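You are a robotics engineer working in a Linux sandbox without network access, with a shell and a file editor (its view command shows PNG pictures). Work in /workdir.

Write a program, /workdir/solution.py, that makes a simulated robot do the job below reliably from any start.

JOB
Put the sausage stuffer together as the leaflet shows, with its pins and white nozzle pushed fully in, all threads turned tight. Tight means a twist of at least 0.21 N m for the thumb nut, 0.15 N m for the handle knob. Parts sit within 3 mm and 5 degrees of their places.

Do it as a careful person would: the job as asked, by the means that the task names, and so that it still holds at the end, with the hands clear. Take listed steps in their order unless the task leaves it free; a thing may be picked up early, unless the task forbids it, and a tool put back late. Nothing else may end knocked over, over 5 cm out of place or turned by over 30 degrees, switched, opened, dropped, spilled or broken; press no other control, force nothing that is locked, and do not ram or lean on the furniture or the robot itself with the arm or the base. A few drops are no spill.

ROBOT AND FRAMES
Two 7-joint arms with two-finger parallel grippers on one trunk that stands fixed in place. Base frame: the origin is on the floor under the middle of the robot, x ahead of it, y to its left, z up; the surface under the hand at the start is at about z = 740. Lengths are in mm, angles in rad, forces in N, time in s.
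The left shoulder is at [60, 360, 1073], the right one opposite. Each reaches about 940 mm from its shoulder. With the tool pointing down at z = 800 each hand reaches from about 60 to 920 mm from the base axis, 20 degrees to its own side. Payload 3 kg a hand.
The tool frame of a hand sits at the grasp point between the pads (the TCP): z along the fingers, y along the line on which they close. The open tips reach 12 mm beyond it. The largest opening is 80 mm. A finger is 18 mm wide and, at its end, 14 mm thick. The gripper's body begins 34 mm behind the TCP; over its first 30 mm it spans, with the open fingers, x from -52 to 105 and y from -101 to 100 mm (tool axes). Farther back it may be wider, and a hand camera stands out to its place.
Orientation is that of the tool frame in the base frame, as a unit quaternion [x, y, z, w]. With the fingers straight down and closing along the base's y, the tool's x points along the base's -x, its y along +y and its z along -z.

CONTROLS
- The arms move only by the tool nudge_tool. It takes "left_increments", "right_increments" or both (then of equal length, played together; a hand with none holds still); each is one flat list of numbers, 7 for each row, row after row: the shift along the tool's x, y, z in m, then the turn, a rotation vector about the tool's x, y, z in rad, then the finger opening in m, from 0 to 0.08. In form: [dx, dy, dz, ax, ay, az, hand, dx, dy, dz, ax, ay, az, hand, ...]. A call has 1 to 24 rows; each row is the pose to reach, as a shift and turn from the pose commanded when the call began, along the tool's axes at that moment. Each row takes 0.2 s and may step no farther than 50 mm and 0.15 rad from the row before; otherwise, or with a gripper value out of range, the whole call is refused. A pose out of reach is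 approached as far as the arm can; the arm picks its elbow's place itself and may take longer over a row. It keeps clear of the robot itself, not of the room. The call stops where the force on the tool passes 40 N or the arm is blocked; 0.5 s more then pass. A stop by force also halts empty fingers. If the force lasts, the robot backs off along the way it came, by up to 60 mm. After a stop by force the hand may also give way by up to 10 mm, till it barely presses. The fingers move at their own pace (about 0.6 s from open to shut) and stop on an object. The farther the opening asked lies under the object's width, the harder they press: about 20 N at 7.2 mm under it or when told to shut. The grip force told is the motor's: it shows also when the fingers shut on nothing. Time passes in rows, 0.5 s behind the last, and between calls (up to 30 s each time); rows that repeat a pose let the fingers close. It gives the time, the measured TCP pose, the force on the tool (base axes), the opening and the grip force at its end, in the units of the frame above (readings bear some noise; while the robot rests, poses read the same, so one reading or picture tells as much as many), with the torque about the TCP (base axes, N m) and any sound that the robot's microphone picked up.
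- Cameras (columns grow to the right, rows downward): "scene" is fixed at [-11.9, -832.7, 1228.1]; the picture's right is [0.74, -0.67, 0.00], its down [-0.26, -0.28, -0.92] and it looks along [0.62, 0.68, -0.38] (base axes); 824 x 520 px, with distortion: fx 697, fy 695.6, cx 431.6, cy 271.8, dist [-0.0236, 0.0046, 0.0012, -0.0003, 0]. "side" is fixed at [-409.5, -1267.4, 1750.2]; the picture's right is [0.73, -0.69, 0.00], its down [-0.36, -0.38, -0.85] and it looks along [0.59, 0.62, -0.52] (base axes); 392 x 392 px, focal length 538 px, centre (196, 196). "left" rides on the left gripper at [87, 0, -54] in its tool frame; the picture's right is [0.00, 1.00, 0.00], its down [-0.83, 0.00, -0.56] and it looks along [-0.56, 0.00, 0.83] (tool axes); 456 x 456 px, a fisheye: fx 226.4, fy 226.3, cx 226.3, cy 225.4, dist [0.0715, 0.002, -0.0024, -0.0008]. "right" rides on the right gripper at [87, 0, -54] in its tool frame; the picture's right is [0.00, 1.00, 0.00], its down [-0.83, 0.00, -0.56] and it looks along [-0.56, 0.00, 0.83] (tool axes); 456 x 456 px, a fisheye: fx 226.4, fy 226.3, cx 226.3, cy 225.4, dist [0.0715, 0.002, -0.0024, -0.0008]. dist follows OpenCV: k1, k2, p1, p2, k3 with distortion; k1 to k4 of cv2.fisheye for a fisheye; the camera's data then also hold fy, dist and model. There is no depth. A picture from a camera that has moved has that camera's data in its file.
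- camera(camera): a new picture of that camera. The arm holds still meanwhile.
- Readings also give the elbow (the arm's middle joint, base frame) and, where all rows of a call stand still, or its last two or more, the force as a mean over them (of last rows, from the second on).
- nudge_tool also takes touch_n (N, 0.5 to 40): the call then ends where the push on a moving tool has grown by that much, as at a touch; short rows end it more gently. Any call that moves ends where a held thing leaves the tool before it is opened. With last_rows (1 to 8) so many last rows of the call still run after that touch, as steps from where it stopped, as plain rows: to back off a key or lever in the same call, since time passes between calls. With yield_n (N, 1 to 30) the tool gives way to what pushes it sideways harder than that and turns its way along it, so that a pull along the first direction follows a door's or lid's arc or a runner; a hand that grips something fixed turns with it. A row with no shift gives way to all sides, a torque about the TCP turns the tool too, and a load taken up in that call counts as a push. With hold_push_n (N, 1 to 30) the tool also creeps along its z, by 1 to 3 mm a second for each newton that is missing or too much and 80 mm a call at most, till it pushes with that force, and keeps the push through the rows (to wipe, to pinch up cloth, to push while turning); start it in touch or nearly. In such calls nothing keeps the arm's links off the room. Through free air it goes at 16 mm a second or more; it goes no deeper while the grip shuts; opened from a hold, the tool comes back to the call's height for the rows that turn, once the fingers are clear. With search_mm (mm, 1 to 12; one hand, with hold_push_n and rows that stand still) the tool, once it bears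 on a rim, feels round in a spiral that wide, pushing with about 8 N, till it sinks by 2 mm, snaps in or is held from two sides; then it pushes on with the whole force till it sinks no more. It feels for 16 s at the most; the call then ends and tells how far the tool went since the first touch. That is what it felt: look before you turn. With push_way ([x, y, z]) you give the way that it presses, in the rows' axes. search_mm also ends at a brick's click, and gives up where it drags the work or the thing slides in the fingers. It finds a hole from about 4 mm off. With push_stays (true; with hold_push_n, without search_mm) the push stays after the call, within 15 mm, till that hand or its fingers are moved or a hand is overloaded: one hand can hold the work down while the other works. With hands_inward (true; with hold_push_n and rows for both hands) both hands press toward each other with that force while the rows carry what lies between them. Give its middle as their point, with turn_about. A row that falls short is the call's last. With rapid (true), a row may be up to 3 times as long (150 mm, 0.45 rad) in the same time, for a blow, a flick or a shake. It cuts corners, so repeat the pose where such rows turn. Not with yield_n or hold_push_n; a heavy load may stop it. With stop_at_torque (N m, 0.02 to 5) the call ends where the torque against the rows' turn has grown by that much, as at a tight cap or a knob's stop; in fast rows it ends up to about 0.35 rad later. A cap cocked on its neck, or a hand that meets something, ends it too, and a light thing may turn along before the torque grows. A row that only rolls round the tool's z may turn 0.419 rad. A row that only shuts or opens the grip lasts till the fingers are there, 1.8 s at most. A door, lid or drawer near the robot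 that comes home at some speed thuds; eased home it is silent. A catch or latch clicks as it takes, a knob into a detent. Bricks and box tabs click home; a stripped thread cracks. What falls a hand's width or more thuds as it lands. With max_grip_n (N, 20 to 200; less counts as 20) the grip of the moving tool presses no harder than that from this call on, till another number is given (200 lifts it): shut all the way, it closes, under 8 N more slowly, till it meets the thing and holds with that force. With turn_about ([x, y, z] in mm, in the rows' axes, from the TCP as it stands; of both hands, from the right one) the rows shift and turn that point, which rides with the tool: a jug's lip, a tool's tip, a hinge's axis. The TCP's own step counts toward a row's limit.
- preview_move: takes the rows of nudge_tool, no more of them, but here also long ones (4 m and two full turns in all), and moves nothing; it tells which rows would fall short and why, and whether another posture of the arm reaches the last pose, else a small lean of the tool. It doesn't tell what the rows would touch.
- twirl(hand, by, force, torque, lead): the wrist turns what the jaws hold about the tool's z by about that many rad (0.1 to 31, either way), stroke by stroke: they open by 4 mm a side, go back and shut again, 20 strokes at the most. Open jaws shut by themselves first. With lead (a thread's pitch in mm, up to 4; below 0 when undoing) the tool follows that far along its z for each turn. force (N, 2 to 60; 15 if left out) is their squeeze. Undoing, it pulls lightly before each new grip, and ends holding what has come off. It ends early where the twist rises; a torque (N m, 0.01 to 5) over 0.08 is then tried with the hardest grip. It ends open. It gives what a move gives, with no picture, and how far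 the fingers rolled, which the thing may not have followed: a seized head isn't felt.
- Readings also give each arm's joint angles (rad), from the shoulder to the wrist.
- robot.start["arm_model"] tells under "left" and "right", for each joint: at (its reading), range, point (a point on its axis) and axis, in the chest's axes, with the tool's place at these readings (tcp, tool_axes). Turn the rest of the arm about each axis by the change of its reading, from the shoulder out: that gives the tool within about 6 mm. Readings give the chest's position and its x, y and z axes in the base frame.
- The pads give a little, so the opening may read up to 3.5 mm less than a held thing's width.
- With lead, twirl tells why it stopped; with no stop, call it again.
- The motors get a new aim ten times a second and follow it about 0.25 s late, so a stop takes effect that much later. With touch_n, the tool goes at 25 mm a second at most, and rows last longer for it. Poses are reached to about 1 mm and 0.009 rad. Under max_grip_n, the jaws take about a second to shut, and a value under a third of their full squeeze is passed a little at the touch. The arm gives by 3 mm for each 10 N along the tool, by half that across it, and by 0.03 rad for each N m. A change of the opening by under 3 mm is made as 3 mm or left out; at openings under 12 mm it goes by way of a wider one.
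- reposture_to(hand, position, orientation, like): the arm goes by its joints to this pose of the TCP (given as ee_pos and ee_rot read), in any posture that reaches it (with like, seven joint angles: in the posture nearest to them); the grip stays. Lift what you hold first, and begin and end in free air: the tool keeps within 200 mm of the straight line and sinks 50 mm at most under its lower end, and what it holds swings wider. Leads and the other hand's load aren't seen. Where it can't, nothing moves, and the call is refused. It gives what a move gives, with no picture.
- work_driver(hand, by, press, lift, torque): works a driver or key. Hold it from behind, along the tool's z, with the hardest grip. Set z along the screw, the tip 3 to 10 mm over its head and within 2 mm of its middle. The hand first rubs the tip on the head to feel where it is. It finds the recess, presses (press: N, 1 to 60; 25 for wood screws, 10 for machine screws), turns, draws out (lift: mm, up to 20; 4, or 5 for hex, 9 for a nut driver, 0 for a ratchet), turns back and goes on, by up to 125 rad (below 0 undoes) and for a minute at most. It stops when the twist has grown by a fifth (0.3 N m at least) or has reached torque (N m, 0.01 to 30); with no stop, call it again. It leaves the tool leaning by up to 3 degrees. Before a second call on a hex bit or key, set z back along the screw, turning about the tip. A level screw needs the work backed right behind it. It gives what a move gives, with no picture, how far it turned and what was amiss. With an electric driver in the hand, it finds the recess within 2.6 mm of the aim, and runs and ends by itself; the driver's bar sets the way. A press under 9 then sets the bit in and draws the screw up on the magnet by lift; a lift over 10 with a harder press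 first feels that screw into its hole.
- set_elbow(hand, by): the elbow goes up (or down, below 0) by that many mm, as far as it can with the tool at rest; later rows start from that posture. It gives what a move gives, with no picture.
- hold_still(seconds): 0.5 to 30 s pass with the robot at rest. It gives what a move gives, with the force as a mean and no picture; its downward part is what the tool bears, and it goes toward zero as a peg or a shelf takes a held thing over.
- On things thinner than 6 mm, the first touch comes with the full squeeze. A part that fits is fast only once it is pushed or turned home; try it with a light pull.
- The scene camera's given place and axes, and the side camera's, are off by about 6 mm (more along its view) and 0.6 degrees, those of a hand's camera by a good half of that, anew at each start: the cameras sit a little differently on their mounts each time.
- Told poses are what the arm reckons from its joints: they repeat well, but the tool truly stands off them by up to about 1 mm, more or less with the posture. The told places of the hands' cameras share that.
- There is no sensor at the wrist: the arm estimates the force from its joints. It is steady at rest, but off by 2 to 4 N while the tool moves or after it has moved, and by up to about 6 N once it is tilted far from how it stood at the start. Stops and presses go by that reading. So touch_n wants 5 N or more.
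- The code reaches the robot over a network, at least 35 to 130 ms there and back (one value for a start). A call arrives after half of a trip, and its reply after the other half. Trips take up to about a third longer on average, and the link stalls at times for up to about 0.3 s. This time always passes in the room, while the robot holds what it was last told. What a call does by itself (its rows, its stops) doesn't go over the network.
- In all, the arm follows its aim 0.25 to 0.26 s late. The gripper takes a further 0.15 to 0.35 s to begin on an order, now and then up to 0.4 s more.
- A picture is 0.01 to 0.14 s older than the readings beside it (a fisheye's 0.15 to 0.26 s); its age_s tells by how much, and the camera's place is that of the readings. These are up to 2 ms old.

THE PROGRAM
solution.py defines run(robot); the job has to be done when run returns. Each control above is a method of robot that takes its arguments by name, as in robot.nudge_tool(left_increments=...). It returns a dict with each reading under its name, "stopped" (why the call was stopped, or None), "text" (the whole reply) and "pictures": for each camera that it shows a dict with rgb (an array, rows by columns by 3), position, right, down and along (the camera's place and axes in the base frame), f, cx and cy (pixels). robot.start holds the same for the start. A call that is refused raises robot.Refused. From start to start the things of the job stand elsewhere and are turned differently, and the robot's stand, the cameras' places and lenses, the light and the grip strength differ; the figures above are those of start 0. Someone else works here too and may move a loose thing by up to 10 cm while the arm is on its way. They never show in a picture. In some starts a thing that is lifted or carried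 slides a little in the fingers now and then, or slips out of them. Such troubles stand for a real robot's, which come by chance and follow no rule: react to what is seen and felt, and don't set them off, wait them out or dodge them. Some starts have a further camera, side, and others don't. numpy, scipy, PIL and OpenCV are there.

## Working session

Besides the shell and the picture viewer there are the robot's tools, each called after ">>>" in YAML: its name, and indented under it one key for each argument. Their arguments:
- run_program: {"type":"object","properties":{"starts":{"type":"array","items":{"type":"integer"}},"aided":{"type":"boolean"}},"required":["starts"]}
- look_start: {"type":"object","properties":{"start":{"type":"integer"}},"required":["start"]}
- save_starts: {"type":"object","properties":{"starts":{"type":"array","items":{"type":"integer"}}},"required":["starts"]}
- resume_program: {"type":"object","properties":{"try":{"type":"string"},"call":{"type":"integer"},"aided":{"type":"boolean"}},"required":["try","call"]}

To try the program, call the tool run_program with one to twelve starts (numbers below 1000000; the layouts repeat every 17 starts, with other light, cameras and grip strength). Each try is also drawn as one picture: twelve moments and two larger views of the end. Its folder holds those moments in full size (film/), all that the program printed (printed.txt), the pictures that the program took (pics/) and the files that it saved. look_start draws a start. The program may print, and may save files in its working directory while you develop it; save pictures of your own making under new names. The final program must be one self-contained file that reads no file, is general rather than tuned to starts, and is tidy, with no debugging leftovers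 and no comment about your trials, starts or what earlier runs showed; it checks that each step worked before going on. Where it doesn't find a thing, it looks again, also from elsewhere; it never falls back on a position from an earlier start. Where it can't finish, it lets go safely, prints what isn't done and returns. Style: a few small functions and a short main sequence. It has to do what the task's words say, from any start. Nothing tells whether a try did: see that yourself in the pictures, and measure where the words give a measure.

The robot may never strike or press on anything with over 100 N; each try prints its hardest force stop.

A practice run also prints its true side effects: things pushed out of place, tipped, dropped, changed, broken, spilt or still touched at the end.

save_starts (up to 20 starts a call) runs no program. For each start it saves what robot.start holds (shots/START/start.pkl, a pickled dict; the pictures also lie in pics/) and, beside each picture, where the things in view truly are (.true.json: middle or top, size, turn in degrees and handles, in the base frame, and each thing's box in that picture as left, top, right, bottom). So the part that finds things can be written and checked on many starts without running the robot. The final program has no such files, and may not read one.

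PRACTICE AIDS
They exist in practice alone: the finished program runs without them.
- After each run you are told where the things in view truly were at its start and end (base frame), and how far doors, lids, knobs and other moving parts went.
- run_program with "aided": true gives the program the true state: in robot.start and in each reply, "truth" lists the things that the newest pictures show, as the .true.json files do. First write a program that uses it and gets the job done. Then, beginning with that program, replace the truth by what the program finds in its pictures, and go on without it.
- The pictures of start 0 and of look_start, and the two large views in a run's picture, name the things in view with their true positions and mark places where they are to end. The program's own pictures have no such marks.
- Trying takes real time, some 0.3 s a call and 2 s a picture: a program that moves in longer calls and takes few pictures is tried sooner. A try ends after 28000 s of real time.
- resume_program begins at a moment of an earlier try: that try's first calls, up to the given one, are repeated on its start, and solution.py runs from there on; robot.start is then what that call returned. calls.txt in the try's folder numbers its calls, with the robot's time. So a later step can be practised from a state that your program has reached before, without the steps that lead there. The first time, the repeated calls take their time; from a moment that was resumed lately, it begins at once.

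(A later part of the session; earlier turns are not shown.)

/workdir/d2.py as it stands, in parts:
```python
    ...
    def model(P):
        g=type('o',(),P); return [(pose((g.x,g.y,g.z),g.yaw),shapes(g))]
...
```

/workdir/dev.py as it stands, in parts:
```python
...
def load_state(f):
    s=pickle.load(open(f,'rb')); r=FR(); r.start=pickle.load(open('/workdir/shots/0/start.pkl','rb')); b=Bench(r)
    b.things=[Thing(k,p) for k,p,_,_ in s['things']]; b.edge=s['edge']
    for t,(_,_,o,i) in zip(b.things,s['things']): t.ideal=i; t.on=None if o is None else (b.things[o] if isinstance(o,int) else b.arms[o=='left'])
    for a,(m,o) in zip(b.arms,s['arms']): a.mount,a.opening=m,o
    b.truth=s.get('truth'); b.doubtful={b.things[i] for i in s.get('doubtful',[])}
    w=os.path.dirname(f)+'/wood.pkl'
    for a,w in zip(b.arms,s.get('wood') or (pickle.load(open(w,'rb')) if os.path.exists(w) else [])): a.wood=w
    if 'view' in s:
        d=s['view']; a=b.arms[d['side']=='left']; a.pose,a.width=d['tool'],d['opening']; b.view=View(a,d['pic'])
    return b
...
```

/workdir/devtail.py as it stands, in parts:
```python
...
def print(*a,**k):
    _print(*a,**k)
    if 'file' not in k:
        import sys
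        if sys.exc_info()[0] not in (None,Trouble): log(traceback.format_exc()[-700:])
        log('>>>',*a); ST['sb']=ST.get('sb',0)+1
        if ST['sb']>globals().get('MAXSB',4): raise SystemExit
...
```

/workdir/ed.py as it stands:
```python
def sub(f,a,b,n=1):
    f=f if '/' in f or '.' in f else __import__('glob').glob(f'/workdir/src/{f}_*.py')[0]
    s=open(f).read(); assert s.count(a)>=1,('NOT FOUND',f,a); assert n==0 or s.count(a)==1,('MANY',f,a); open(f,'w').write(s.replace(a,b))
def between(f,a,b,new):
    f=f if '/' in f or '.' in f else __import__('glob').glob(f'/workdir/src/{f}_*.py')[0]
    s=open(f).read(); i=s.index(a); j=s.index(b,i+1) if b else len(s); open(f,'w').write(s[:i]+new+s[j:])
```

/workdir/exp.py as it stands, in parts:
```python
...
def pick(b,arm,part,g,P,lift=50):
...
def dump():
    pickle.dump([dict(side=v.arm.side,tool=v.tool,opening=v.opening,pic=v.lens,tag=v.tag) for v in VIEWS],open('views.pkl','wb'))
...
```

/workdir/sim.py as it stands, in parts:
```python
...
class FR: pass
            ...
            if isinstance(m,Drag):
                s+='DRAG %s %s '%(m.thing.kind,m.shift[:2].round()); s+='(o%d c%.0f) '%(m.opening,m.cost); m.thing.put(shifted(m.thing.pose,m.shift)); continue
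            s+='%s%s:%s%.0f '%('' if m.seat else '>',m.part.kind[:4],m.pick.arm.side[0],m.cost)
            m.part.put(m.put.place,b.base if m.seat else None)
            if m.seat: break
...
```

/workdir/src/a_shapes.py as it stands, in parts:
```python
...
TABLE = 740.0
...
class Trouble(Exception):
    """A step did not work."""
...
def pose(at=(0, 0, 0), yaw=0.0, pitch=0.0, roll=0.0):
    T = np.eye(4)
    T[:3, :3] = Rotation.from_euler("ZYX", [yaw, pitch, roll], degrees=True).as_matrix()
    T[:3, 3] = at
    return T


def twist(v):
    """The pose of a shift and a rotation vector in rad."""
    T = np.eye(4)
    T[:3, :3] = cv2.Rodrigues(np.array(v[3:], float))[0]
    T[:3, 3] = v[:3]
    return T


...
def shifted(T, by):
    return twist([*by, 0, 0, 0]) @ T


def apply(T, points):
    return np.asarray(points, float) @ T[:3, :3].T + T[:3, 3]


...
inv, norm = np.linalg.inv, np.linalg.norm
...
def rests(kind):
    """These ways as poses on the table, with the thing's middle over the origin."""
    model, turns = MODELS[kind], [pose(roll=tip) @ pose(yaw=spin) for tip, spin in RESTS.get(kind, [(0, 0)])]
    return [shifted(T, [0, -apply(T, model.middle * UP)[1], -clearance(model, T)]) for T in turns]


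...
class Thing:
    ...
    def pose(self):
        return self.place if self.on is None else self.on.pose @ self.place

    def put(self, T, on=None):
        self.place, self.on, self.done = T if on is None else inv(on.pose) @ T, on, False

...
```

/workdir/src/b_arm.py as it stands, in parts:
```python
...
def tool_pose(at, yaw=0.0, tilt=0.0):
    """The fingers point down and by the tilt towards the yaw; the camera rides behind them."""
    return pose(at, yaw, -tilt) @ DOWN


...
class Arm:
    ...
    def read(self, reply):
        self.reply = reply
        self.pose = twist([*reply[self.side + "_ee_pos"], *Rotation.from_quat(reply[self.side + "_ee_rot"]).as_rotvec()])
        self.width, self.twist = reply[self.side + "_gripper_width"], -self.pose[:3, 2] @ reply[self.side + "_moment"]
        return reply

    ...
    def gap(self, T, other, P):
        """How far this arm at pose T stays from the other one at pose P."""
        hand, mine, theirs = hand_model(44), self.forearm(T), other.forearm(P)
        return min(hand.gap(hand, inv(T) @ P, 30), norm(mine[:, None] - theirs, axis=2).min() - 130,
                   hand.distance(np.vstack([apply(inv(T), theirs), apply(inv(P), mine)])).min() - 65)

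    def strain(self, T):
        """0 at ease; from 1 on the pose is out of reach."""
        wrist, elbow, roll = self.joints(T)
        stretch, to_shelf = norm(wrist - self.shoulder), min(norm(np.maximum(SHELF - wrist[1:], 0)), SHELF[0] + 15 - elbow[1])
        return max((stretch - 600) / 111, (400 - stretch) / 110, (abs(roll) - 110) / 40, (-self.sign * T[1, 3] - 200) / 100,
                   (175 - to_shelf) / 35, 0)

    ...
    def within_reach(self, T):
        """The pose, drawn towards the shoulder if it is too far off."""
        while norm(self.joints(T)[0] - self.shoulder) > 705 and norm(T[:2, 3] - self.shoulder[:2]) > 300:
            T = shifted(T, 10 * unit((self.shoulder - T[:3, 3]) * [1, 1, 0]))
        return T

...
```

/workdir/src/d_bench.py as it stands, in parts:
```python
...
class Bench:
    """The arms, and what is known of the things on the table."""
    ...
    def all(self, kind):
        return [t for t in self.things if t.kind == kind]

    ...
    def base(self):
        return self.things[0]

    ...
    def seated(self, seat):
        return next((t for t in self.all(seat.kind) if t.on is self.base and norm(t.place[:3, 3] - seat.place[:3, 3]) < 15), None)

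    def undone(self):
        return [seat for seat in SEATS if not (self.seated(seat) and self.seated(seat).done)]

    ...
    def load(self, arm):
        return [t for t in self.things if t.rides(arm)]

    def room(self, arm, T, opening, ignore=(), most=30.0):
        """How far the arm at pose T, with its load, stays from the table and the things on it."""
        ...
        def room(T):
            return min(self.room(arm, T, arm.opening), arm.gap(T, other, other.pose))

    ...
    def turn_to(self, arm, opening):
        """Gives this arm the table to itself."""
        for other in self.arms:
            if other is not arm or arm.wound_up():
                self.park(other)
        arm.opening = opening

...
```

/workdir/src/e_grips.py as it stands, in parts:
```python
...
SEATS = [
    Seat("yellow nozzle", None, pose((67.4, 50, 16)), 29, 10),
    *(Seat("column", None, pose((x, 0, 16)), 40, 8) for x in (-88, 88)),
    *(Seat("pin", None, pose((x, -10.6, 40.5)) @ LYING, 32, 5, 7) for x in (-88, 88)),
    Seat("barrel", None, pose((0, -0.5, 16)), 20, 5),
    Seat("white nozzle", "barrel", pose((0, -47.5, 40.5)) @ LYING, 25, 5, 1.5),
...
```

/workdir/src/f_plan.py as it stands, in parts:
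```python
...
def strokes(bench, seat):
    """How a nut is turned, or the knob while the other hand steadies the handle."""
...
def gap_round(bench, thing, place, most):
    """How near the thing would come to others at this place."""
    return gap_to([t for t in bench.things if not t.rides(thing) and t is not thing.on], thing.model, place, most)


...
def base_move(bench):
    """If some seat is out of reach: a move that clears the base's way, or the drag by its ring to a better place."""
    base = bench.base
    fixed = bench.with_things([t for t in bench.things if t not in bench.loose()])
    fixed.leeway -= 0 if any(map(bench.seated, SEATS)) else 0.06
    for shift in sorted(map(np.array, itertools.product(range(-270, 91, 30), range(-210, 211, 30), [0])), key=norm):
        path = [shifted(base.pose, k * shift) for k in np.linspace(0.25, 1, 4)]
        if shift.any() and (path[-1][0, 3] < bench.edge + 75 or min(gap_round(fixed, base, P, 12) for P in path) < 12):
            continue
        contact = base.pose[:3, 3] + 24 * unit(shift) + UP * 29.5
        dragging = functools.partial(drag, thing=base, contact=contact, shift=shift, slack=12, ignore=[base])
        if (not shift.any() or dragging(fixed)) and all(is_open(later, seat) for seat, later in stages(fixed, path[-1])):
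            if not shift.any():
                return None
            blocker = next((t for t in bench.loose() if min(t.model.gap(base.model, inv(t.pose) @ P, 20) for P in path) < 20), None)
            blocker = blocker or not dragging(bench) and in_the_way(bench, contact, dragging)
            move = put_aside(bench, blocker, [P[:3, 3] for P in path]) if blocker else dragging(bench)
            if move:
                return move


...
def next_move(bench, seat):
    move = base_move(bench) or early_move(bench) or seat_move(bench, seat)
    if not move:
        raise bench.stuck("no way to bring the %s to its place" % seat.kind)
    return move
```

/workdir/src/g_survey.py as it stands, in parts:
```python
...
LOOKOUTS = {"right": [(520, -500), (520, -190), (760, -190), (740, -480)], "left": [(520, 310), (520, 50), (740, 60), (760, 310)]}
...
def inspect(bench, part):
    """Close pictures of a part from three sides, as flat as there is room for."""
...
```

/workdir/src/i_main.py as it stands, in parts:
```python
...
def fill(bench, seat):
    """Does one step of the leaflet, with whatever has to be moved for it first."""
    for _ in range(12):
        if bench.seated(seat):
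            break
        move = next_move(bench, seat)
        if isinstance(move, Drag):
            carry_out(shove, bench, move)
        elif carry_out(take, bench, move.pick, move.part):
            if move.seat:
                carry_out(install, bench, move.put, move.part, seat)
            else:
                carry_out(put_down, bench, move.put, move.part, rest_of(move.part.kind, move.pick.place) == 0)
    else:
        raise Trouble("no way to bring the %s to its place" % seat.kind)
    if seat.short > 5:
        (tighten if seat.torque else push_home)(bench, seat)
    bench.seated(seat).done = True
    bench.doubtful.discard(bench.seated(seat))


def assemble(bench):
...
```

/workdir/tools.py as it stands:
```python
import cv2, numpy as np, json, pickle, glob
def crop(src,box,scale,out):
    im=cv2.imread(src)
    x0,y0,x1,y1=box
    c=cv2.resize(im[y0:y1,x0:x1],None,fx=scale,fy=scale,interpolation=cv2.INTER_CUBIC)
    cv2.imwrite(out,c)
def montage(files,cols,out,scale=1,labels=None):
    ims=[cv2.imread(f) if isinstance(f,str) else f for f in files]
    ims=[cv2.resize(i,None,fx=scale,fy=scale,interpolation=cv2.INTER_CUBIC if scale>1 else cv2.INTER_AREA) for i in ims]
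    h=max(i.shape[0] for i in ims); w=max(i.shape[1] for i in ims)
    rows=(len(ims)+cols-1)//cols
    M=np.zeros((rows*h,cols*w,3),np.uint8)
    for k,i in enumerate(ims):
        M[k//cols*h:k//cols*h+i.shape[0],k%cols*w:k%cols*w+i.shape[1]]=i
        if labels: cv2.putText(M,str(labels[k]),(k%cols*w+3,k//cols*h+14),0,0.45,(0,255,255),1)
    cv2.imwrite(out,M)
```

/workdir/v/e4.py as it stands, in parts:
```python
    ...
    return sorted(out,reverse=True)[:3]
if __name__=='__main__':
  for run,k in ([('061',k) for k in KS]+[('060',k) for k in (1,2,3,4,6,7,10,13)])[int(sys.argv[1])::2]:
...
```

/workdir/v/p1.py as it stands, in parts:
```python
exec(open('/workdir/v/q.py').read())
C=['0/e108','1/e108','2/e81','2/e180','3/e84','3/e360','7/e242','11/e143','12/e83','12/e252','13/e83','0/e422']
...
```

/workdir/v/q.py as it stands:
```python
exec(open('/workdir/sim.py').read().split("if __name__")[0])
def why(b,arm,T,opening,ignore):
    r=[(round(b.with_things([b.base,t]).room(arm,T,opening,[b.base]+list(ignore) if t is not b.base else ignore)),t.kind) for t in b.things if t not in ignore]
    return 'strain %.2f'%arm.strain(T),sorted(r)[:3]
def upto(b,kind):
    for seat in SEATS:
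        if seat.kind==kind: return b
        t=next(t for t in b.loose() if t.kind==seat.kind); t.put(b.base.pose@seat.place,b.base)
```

```bash
cd /workdir; export OMP_NUM_THREADS=1; python - <<'E'
import pickle,numpy as np
for k in [48,*range(1001,1020)]:
    s=pickle.load(open(f'shots/{k}/start.pkl','rb'))
    odd=not(100<s['left_ee_pos'][1]<400 and -350<s['right_ee_pos'][1]<-90)
    print(k,np.round(s['left_ee_pos']),np.round(s['right_ee_pos']),*([s['left_ee_rot'],s['left_joint angles'],s['left_elbow'],s['right_ee_rot']] if odd else []),end='\n' if odd or k%2 else ' | ')
E
sed -n 44,52p dev.py; sed -i 's/    b.truth=s.get/    for t,d in zip(b.things,s.get("done",[])): t.done=d\n    b.truth=s.get/' dev.py; sed -i "s/m.part.put(m.put.place,b.base if m.seat else None)/m.part.put(m.put.place,b.base if m.seat else None); m.part.ideal=m.part.place/" sim.py
(python sim.py 0 1 2 3 4 5 6 7 8 > /tmp/s1.txt 2>&1 &) ; timeout 560 python sim.py 9 10 11 12 13 14 15 16 > /tmp/s2.txt 2>&1; sleep 15; cat /tmp/s1.txt /tmp/s2.txt | cut -c1-330
```

```text
48 [371. 642. 985.] [ 569. -199. 1050.] [0.001, 1.0, 0.0, 0.0] [-0.695, -0.26, -0.044, 2.601, -0.016, 0.801, -0.728] [56.1, 361.9, 1400.0] [0.0, 1.0, 0.0, 0.0]
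1001 [466. 315. 990.] [ 577. -231. 1006.]
1002 [ 587.  292. 1000.] [ 556. -144. 1013.] | 1003 [ 477.  192. 1045.] [ 580. -169. 1065.]
1004 [ 613.  242. 1054.] [ 578. -184.  986.] | 1005 [ 611.  319. 1056.] [ 668. -200. 1072.]
1006 [ 535.  345. 1004.] [ 572. -203. 1090.] | 1007 [ 524.  304. 1082.] [ 631. -157.  991.]
1008 [ 581.  345. 1087.] [ 585. -104. 1055.] | 1009 [ 569.  293. 1026.] [ 625. -195.  990.]
1010 [ 580.  310. 1012.] [ 478. -218. 1012.] | 1011 [ 635.  254. 1003.] [ 588. -263. 1091.]
1012 [ 597.  230. 1083.] [ 596. -313.  991.] | 1013 [ 531.  280. 1086.] [ 597. -154. 1074.]
1014 [ 459.  296. 1071.] [ 598. -123. 1048.] | 1015 [ 527.  225. 1062.] [ 614. -300. 1090.]
1016 [ 585.  278. 1006.] [ 584. -208.  992.] | 1017 [ 665.  202. 1062.] [ 597. -216. 1015.]
1018 [ 545.  257. 1063.] [ 551. -198.  996.] | 1019 [ 576.  324. 1026.] [ 636. -271. 1055.]
        if not t.on: cv2.putText(im,t.kind[:4],px(t.pose[:3,3]+[-12,10,0]),0,.35,(0,100,0))
    cv2.putText(im,title,(40,15),0,.5,(0,0,0)); return im
class FR: pass
def load_state(f):
    s=pickle.load(open(f,'rb')); r=FR(); r.start=pickle.load(open('/workdir/shots/0/start.pkl','rb')); b=Bench(r)
    b.things=[Thing(k,p) for k,p,_,_ in s['things']]; b.edge=s['edge']
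    for t,(_,_,o,i) in zip(b.things,s['things']): t.ideal=i; t.on=None if o is None else (b.things[o] if isinstance(o,int) else b.arms[o=='left'])
    for a,(m,o) in zip(b.arms,s['arms']): a.mount,a.opening=m,o
    b.truth=s.get('truth'); b.doubtful={b.things[i] for i in s.get('doubtful',[])}
0 base [ 640. -150.] -90: >pin:r7 >nut:r4 DRAG base [-30   0] (o0 c0) yell:r3 colu:l0 colu:l6 pin:r3 >pin:l8 pin:l5 barr:r1 whit:r5 plun:r0 cove:r2 bar:l10 nut:r2 (r135) >nut:l11 nut:r2 (r135) hand:r2 knob:r2 (l90)  26s
1 base [ 675. -141.] -88: >nut:r6 DRAG base [-30   0] (o0 c0) >barr:r1 >pin:r14 yell:r9 colu:l1 colu:r7 pin:r3 >pin:r8 pin:r4 barr:r0 whit:r3 plun:r2 cove:r2 >bar:r11 bar:r5 nut:r2 (r135) nut:r3 (r135) hand:r2 knob:r2 (l90)  24s
2 base [ 623. -171.] 125: >bar:l11 >pin:l121 >nut:r4 DRAG base [-90  90] (o0 c0) yell:l2 colu:l1 colu:l0 >pin:l25 pin:l8 >nut:l8 >pin:l8 pin:r5 barr:r2 whit:l2 plun:r0 cove:r4 bar:l5 nut:l4 (r90) nut:l3 (l135) hand:r2 knob:r1 (l90)  44s
3 base [679. -28.] -175: >pin:l15 DRAG base [-30   0] (o0 c0) yell:l3 colu:l4 colu:l0 pin:l4 pin:l3 barr:r0 whit:l7 plun:r0 cove:r6 bar:l5 nut:r5 (r135) >nut:r6 nut:r2 (r90) hand:r2 knob:r2 (l45)  22s
4 base [552. -18.] -171: yell:l2 colu:l0 colu:l0 pin:l7 >pin:l8 pin:l3 barr:r0 whit:l4 plun:r0 cove:r2 bar:l8 nut:l2 (r90) nut:r6 (r90) hand:r2 knob:r1 (r45)  19s
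5 base [743. -27.] -96: >hand:r12 DRAG base [-30   0] (o0 c2) yell:l8 colu:l1 colu:l4 DRAG bar [-31. 105.] (o48 c25) pin:l4 >pin:r6 pin:l3 barr:r2 >whit:l3 whit:r2 plun:r5 cove:r2 bar:l15 nut:l3 (l135) nut:r2 (r135) hand:r5 knob:r2 (l90)  31s
6 base [713. -76.] -86: DRAG base [-30   0] (o0 c0) >pin:r8 yell:l10 colu:l5 colu:l7 pin:r3 >pin:r6 pin:r3 barr:r1 whit:l8 plun:r1 cove:r2 bar:l12 nut:r3 (l135) >nut:l6 nut:r2 (r135) hand:r3 >knob:r6 knob:r1 (l90)  22s
7 base [736. -76.] 106: >pin:l118 >nut:r7 DRAG base [-120    0] (o0 c0) yell:l3 colu:l5 colu:l1 >pin:r12 pin:r8 pin:l6 barr:r0 whit:l10 plun:r2 cove:r2 bar:l7 nut:r2 (r135) >nut:r6 nut:l2 (l135) hand:l3 knob:r1 (l90)  31s
9 base [ 784. -136.] -78: yell:r8 colu:l9 DRAG handle [-58.  55.] (o42 c31) colu:r11 pin:r3 >pin:r6 pin:r3 barr:r8 whit:r8 plun:r3 cove:r3 bar:r8 nut:r6 (r135) nut:r4 (r135) >hand:l13 hand:r5 knob:r4 (r90)  33s
10 base [660. -30.] 56: >nut:r6 DRAG base [-60 -30] (o0 c0) yell:l3 colu:l0 colu:l0 >barr:r0 pin:r3 pin:r8 barr:r0 >whit:l5 whit:r3 plun:r0 cove:r2 bar:l5 nut:l2 (r135) nut:r3 (r135) hand:l2 knob:r4 (l90)  25s
11 base [746. -62.] -82: >hand:r8 DRAG base [-30  30] (o0 c3) >nut:l4 yell:l7 colu:l3 colu:l7 pin:l3 pin:l5 barr:r3 whit:l3 plun:r3 cove:r2 >bar:l13 bar:r7 nut:l2 (l135) nut:r2 (r135) hand:r3 knob:r2 (l90)  28s
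12 base [ 705. -157.] -90: DRAG base [  0 -30] (o0 c0) >nut:r6 yell:r4 colu:l5 colu:r4 pin:r3 >pin:r7 pin:r3 barr:r0 whit:r2 plun:r0 cove:r2 bar:r6 nut:r2 (r135) nut:r3 (r135) >hand:l5 hand:r2 >knob:r5 knob:r1 (r90)  20s
13 base [ 687. -143.] -89: >bar:l11 >nut:r3 DRAG base [-30  30] (o0 c0) yell:r4 colu:l1 colu:l7 pin:l4 pin:l8 barr:r0 whit:l3 plun:r0 cove:r2 bar:r6 nut:r2 (r135) nut:r2 (r135) hand:r2 >knob:r7 knob:r1 (l90)  34s
14 base [ 770. -204.] 4: >pin:r6 DRAG base [-30 -30] (o0 c1) >yell:l24 yell:r3 >colu:l4 colu:r0 >colu:l8 colu:r3 >barr:r1 pin:r3 >pin:l12 pin:r8 barr:r0 >whit:l5 whit:r2 plun:r1 cove:r3 bar:r10 nut:r2 (r90) nut:r6 (r135) hand:r5 knob:r1 (r45)  24s
15 base [717. -56.] -105: DRAG base [-30   0] (o0 c0) yell:l6 colu:l2 colu:l3 pin:r3 pin:r4 barr:r0 whit:l5 plun:r1 cove:r2 bar:l11 nut:l3 (l135) nut:r2 (r135) hand:l5 knob:r3 (l90)  17s
16 base [645. -36.] -91: >cove:r2 yell:r3 colu:l0 colu:l3 >pin:r6 pin:l3 >pin:r7 pin:r3 barr:r0 whit:r3 plun:r2 cove:r2 bar:l6 nut:r2 (l135) nut:r2 (r135) hand:r2 knob:r1 (l90)  23s
```

```bash
cd /workdir; export OMP_NUM_THREADS=1; cat /tmp/s1.txt | tail -1 | cut -c1-300; python - <<'E'
from ed import *
sub('f','''    fixed.leeway -= 0 if any(map(bench.seated, SEATS)) else 0.06
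''','')
E
cat > /tmp/t.py <<'E'
exec(open('/workdir/v/q.py').read())
def go(f):
    b=load_state('/workdir/runs/065_start'+f+'.pkl'); s=f+': '
    for seat in b.undone():
        for n in range(12):
            try: m=next_move(b,seat)
            except Trouble as e: s+='STUCK '; continue
            if isinstance(m,Drag): s+='DRAG %s %s '%(m.thing.kind,m.shift[:2].round()); m.thing.put(shifted(m.thing.pose,m.shift)); continue
            s+='%s%s:%s%.0f '%('' if m.seat else '>',m.part.kind[:4],m.pick.arm.side[0],m.cost)
            m.part.put(m.put.place,b.base if m.seat else None); m.part.ideal=m.part.place
            if m.seat: m.part.done=True; break
        else: s+='LOOP'; break
        if seat.torque: q=strokes(b,seat); s+='(%s%d) '%(q.arm.side[0],q.sweep) if q else 'NOSTROKE'
    print(s,flush=True)
for f in sys.argv[1:]: go(f)
E
ls runs/065_start46/s*.pkl | sed 's/.*\///' | tr '\n' ' '; python /tmp/t.py 49/s538 40/s440 46/s333 46/s28; grep "PLAN\|SURVEY" runs/065_start46/log.txt | head -12 | cut -c1-100
```

```text
7 base [736. -76.] 106: >pin:l118 >nut:r7 DRAG base [-120    0] (o0 c0) yell:l3 colu:l5 colu:l1 >pin:r12 pin:r8 pin:l6 barr:r0 whit:l10 plun:r2 cove:r2 bar:l7 nut:r2 (r135) >nut:r6 nut:l2 (l135) hand:l3 knob:r1 (l90)  31s
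s1059.pkl s1254.pkl s130.pkl s1448.pkl s160.pkl s208.pkl s252.pkl s28.pkl s303.pkl s333.pkl s361.pkl s390.pkl s429.pkl s468.pkl s557.pkl s65.pkl s652.pkl s866.pkl s94.pkl 49/s538: nut:l5 (l135) nut:r2 (r135) hand:r7 STUCK knob:r4 (l90) 
40/s440: >bar:l8 bar:r5 nut:r3 (l135) >nut:l6 nut:r2 (r135) hand:r3 >knob:r6 knob:r1 (l90) 
46/s333: >nut:r4 whit:r2 plun:r0 cove:r2 bar:r6 nut:r2 (r135) nut:r2 (r135) >hand:l5 hand:r2 >knob:r5 knob:r1 (r90) 
46/s28: DRAG base [  0 -30] >nut:r6 yell:r4 colu:l5 colu:r4 pin:r3 >pin:r7 pin:r3 barr:r0 whit:r2 plun:r0 cove:r2 bar:r6 nut:r2 (r135) nut:r3 (r135) >hand:l5 hand:r2 >knob:r5 knob:r1 (r90) 
28 SURVEY done t 38/99 [ 1.5  0.9  1.7  0.4 -0.3 -0.1] [ 3.3 -0.2 -5.4  0.4  0.1  0.1]
28 PLAN drag base right [  0 -30] cost 0
65 SURVEY done t 115/176 [ 1.7  1.1  2.0  0.4 -0.3 -0.1] [ 3.2 -0.1 -5.2  0.4  0.1  0.0]
65 PLAN yellow nozzle SEAT right from [724.0  29.0] grip 3 cost 4 t 115/177
94 PLAN column SEAT left from [713.0 140.0] grip 1 cost 5 t 163/235
130 PLAN column SEAT right from [719.0  84.0] grip 4 cost 4 t 218/310
160 PLAN pin SEAT right from [466.0  -4.0] grip 0 cost 3 t 266/366
208 PLAN pin to [543.0   0.0] right from [ 476.0 -257.0] grip 4 cost 7 t 333/448
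252 SURVEY done t 408/519 [ 1.1  1.0  1.7  0.5 -0.3 -0.0] [ 3.2 -0.3 -5.7  0.4  0.0  0.1]
252 PLAN pin SEAT right from [ 553.0 -274.0] grip 0 cost 5 t 408/520
303 PLAN barrel SEAT right from [ 694.0 -438.0] grip 0 cost 1 t 495/612
333 PLAN white nozzle SEAT right from [640.0 137.0] grip 0 cost 3 t 542/672
```

```bash
cd /workdir; export OMP_NUM_THREADS=1; cat > fuzz.py <<'E'
# kinematic dry run of the whole program with random moves and drops: python fuzz.py seed...
exec(open('/workdir/v/q.py').read())
import traceback
G=dict(rng=None,b=None,ev=[],bad=set(),at='')
def nudge(s,poses,openings=None,**o):
    b=G['b']
    if openings: s.opening=openings[-1]
    s.width=s.opening if s.opening else G.get('w',0)
    for T in poses[::3]+poses[-1:]:
        st=s.strain(T)
        if st>1.12 and not (norm(T[:3,3]-s.home[:3,3])<150): G['bad'].add('strain:%s:%s'%(s.side[0],G['at']))
        if not G.get('low') and b.room(s,T,s.opening,[t for t in b.things if t in G.get('ign',[])],0)<-4: G['bad'].add('hit:%s'%G['at'])
    o_=b.arms[s is b.arms[0]]
    if G['at'][:7]!='tighten' and s.gap(poses[-1],o_,o_.pose)<-10: G['bad'].add('arms:%s'%G['at'])
    s.pose=poses[-1]
Arm.nudge=nudge; Arm.wound_up=lambda s:False
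Arm.read=lambda s,r: Arm_read(s,r) if 'left_ee_pos' in r else r
def Arm_read(s,reply):
    s.reply=reply; s.pose=twist([*reply[s.side+"_ee_pos"],*Rotation.from_quat(reply[s.side+"_ee_rot"]).as_rotvec()]); s.width=80; s.twist=0
FR.twirl=lambda s,**k:{'stopped':'twist'}
Bench.look=lambda s,a:None
def check_neighbours(*a): pass
def locate_held(*a): pass
def try_places(*a): pass
def holds_twist(*a): return True
def shows(*a): return False
def examine(b,p): list(inspect(b,p)); return True
def locate_stuffer(b,v,hosts,*a):
    r=G['rng']; b.base.place=G['base']@pose((*r.normal(0,.8,2),0),r.normal(0,.2))
    for h in hosts: h.place=h.ideal@pose((*r.normal(0,.6,2),0))
def misplacement(b,v,p): locate_stuffer(b,v,{p:0}); return np.zeros(3)
def survey(b):
    G['base']=b.base.place
    for arm in b.arms:
        b.turn_to(arm,80); arm.pose=arm.within_reach(tool_pose((*LOOKOUTS[arm.side][-1],TABLE+335),0,-10))
def scatter(b,t,reach,turn,rest=None):
    r=G['rng']
    for _ in range(200):
        a,d=r.uniform(0,6.3),r.uniform(.3,1)*reach; at=np.r_[t.pose[:2,3]+d*np.array([np.cos(a),np.sin(a)]),0]
        P=pose(at,r.uniform(-180,180))@rests(t.kind)[rest] if rest is not None else shifted(t.pose,at-t.pose[:3,3]*[1,1,0])
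        if gap_round(b,t,P,turn)>=turn and apply(P,t.model.cloud)[:,0].min()>b.edge-10 and -640<P[1,3]<450: t.put(P); return True
def locate(b,v,t,hi):
    r=G['rng']
    if not hi and not G.get('moved') and t.on is None and r.random()<.08 and scatter(b,t,100,15):
        G['moved']=1; G['ev'].append('~%s%s'%(t.kind[:4],t.pose[:2,3].round())); raise Trouble('moved')
def stage(name):
    f=globals()[name]
    def g(b,*a):
        old=G['at'],G.get('ign',[]); p=next((x for x in a if isinstance(x,Thing)),None) or next((b.seated(x) for x in a if isinstance(x,Seat)),None) or a[0].thing
        G['at']=name+':'+p.kind; G['ign']=[p]+(b.all('handle') if name=='tighten' else []); G['w']=a[0].grip.width if name=='take' else G.get('w',0)
        try: r=f(b,*a)
        finally: G['at'],G['ign']=old
        if name=='take' and r and p.kind in DROPS and G['rng'].random()<.09:
            arm=p.on; k=G['rng'].choice(DROPS[p.kind]); p.put(p.pose)
            if scatter(b,p,130,2,k): G['w']=0; arm.width=0; G['ev'].append('v%s%d%s'%(p.kind[:4],k,p.pose[:2,3].round())); raise Trouble('dropped')
            p.put(p.pose,arm)
        return r
    globals()[name]=g
DROPS={'nut':[0,1,2,3],'knob':[0,1,2],'pin':[0,0,0,1],'bar':[0],'handle':[0,0,1],'cover':[0,0,0,1],'barrel':[0],'plunger':[0],'column':[1,1,2],'yellow nozzle':[1],'white nozzle':[0]}
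for n in('take','install','put_down','tighten','push_home','shove'): stage(n)
_nm=next_move
def next_move(b,seat):
    G['n']+=1; return _nm(b,seat)
def store(b,f):
    idx=lambda o: None if o is None else (o.side if isinstance(o,Arm) else b.things.index(o))
    pickle.dump(dict(done=[t.done for t in b.things],edge=b.edge,things=[(t.kind,t.place,idx(t.on),t.ideal) for t in b.things],arms=[(a.mount,a.opening) for a in b.arms],poses=[a.pose for a in b.arms]),open(f,'wb'))
if __name__=='__main__':
  ST=sorted(glob.glob('/workdir/states/*.pkl'))+[min(glob.glob(d+'/s*.pkl'),key=lambda f:int(f.split('/s')[-1][:-4])) for d in sorted(glob.glob('/workdir/runs/05[8]_*')+glob.glob('/workdir/runs/06[5]_*')) if glob.glob(d+'/s*.pkl')]
  for seed in map(int,sys.argv[1:]):
    f=ST[seed%len(ST)]; b=load_state(f); G.update(b=b,rng=np.random.default_rng(seed),ev=[],bad=set(),moved=0,n=0,base=b.base.place,w=0); t0=time.time(); res='FAIL'; last=None
    for i in range(9):
        try: assemble(b); res='ok'; break
        except Trouble as e:
            if str(e) not in('moved','dropped'):
                G['ev'].append(str(e).replace('no way to bring the','NOWAY').replace(' to its place',''));  store(b,f'/workdir/v/fz{seed}.pkl')
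                if G['ev'][-3:]==[G['ev'][-1]]*3: break
        except Exception: G['ev'].append(traceback.format_exc()[-300:]); break
    print(seed,f[9:].replace('runs/','').replace('.pkl','').replace('_start','/'),res,'n%d %.0fs'%(G['n'],time.time()-t0),'; '.join(G['ev']).replace('. ',' ').replace('.]',']'),*sorted(G['bad']),flush=True)
E
(timeout 500 python fuzz.py 0 2 4 6 8 10 12 14 16 18 > /tmp/s1.txt 2>&1 &) ; timeout 500 python fuzz.py 1 3 5 7 9 11 13 15 17 19 > /tmp/s2.txt 2>&1; cat /tmp/s1.txt /tmp/s2.txt | cut -c1-330
```

```text
0 states/1 ok n21 34s ~barr[ 864 -394]
2 states/11 ok n24 45s ~pin[568 -32]; vpin1[556   6]; vpin0[562  -6]; vwhit0[701 364]; vnut0[499 229]
4 states/13 ok n22 44s ~barr[472  35]
6 states/15 ok n17 23s vplun0[ 695 -523]; ~nut[ 528 -205]
8 states/3 ok n18 29s ~plun[ 666 -398]
10 states/5 ok n19 40s 
12 states/7 ok n23 46s ~pin[488  83]; vpin0[450 177]; vcove0[ 531 -573]
14 058/26/s29 FAIL n9 30s vpin1[ 670 -149]; NOWAY pin; NOWAY pin; NOWAY pin
16 058/28/s27 ok n21 41s vpin0[ 537 -144]
18 058/30/s81 FAIL n1 1s ^^^
  File "/workdir/src/f_plan.py", line 236, in base_move
    if shift.any() and (path[-1][0, 3] < bench.edge + 75 or min(gap_round(fixed, base, P, 12) for P in path) < 12):
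                                         ~~~~~~~~~~~^~~~
TypeError: unsupported operand type(s) for +: 'NoneType' and 'int'

1 states/10 ok n22 59s vpin0[447  82]; vnut2[441 -92]; vnut1[ 498 -188]
3 states/12 ok n20 26s ~barr[ 651 -446] strain:l:tighten:knob
5 states/14 ok n26 32s vbarr0[ 790 -441]; vbarr0[ 604 -574]; vplun0[ 808 -581]; vplun0[ 730 -611]; ~hand[751  31]
7 states/2 ok n20 38s vbar0[514 181]; vnut1[ 357 -323]
9 states/4 ok n15 25s 
11 states/6 FAIL n8 88s vcolu2[947 275]; NOWAY column; NOWAY column; NOWAY column
13 states/9 ok n17 38s  strain:l:tighten:knob
15 058/27/s55 ok n21 51s vcolu1[900 412]; vbarr0[ 698 -316]
17 058/29/s28 ok n25 46s vcolu2[716 287]; vpin0[ 476 -135]; ~cove[ 586 -415] strain:l:tighten:knob
19 058/31/s27 ok n21 31s vplun0[ 804 -560]
```

```bash
cd /workdir && ls && wc -l src/*
```

```text
D4.pkl
D5.pkl
Dh.pkl
base4.pkl
base5.pkl
build.py
d1.py
d2.py
d3.py
dev.py
devtail.py
dims.py
ed.py
exp.py
feas.py
fuzz.py
geo0.py
layouts.py
lg.sh
lib0.py
pics
pr.sh
runs
sfm.py
shots
sim.py
solution.py
src
start0
states
t1.py
t2.py
t3.py
t4.py
t5.py
t6.py
t7.py
t8.py
t9.py
tools.py
v
vis.py
  301 src/a_shapes.py
  139 src/b_arm.py
  387 src/c_vision.py
  113 src/d_bench.py
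   88 src/e_grips.py
  285 src/f_plan.py
  206 src/g_survey.py
  258 src/h_work.py
   58 src/i_main.py
 1835 total
```

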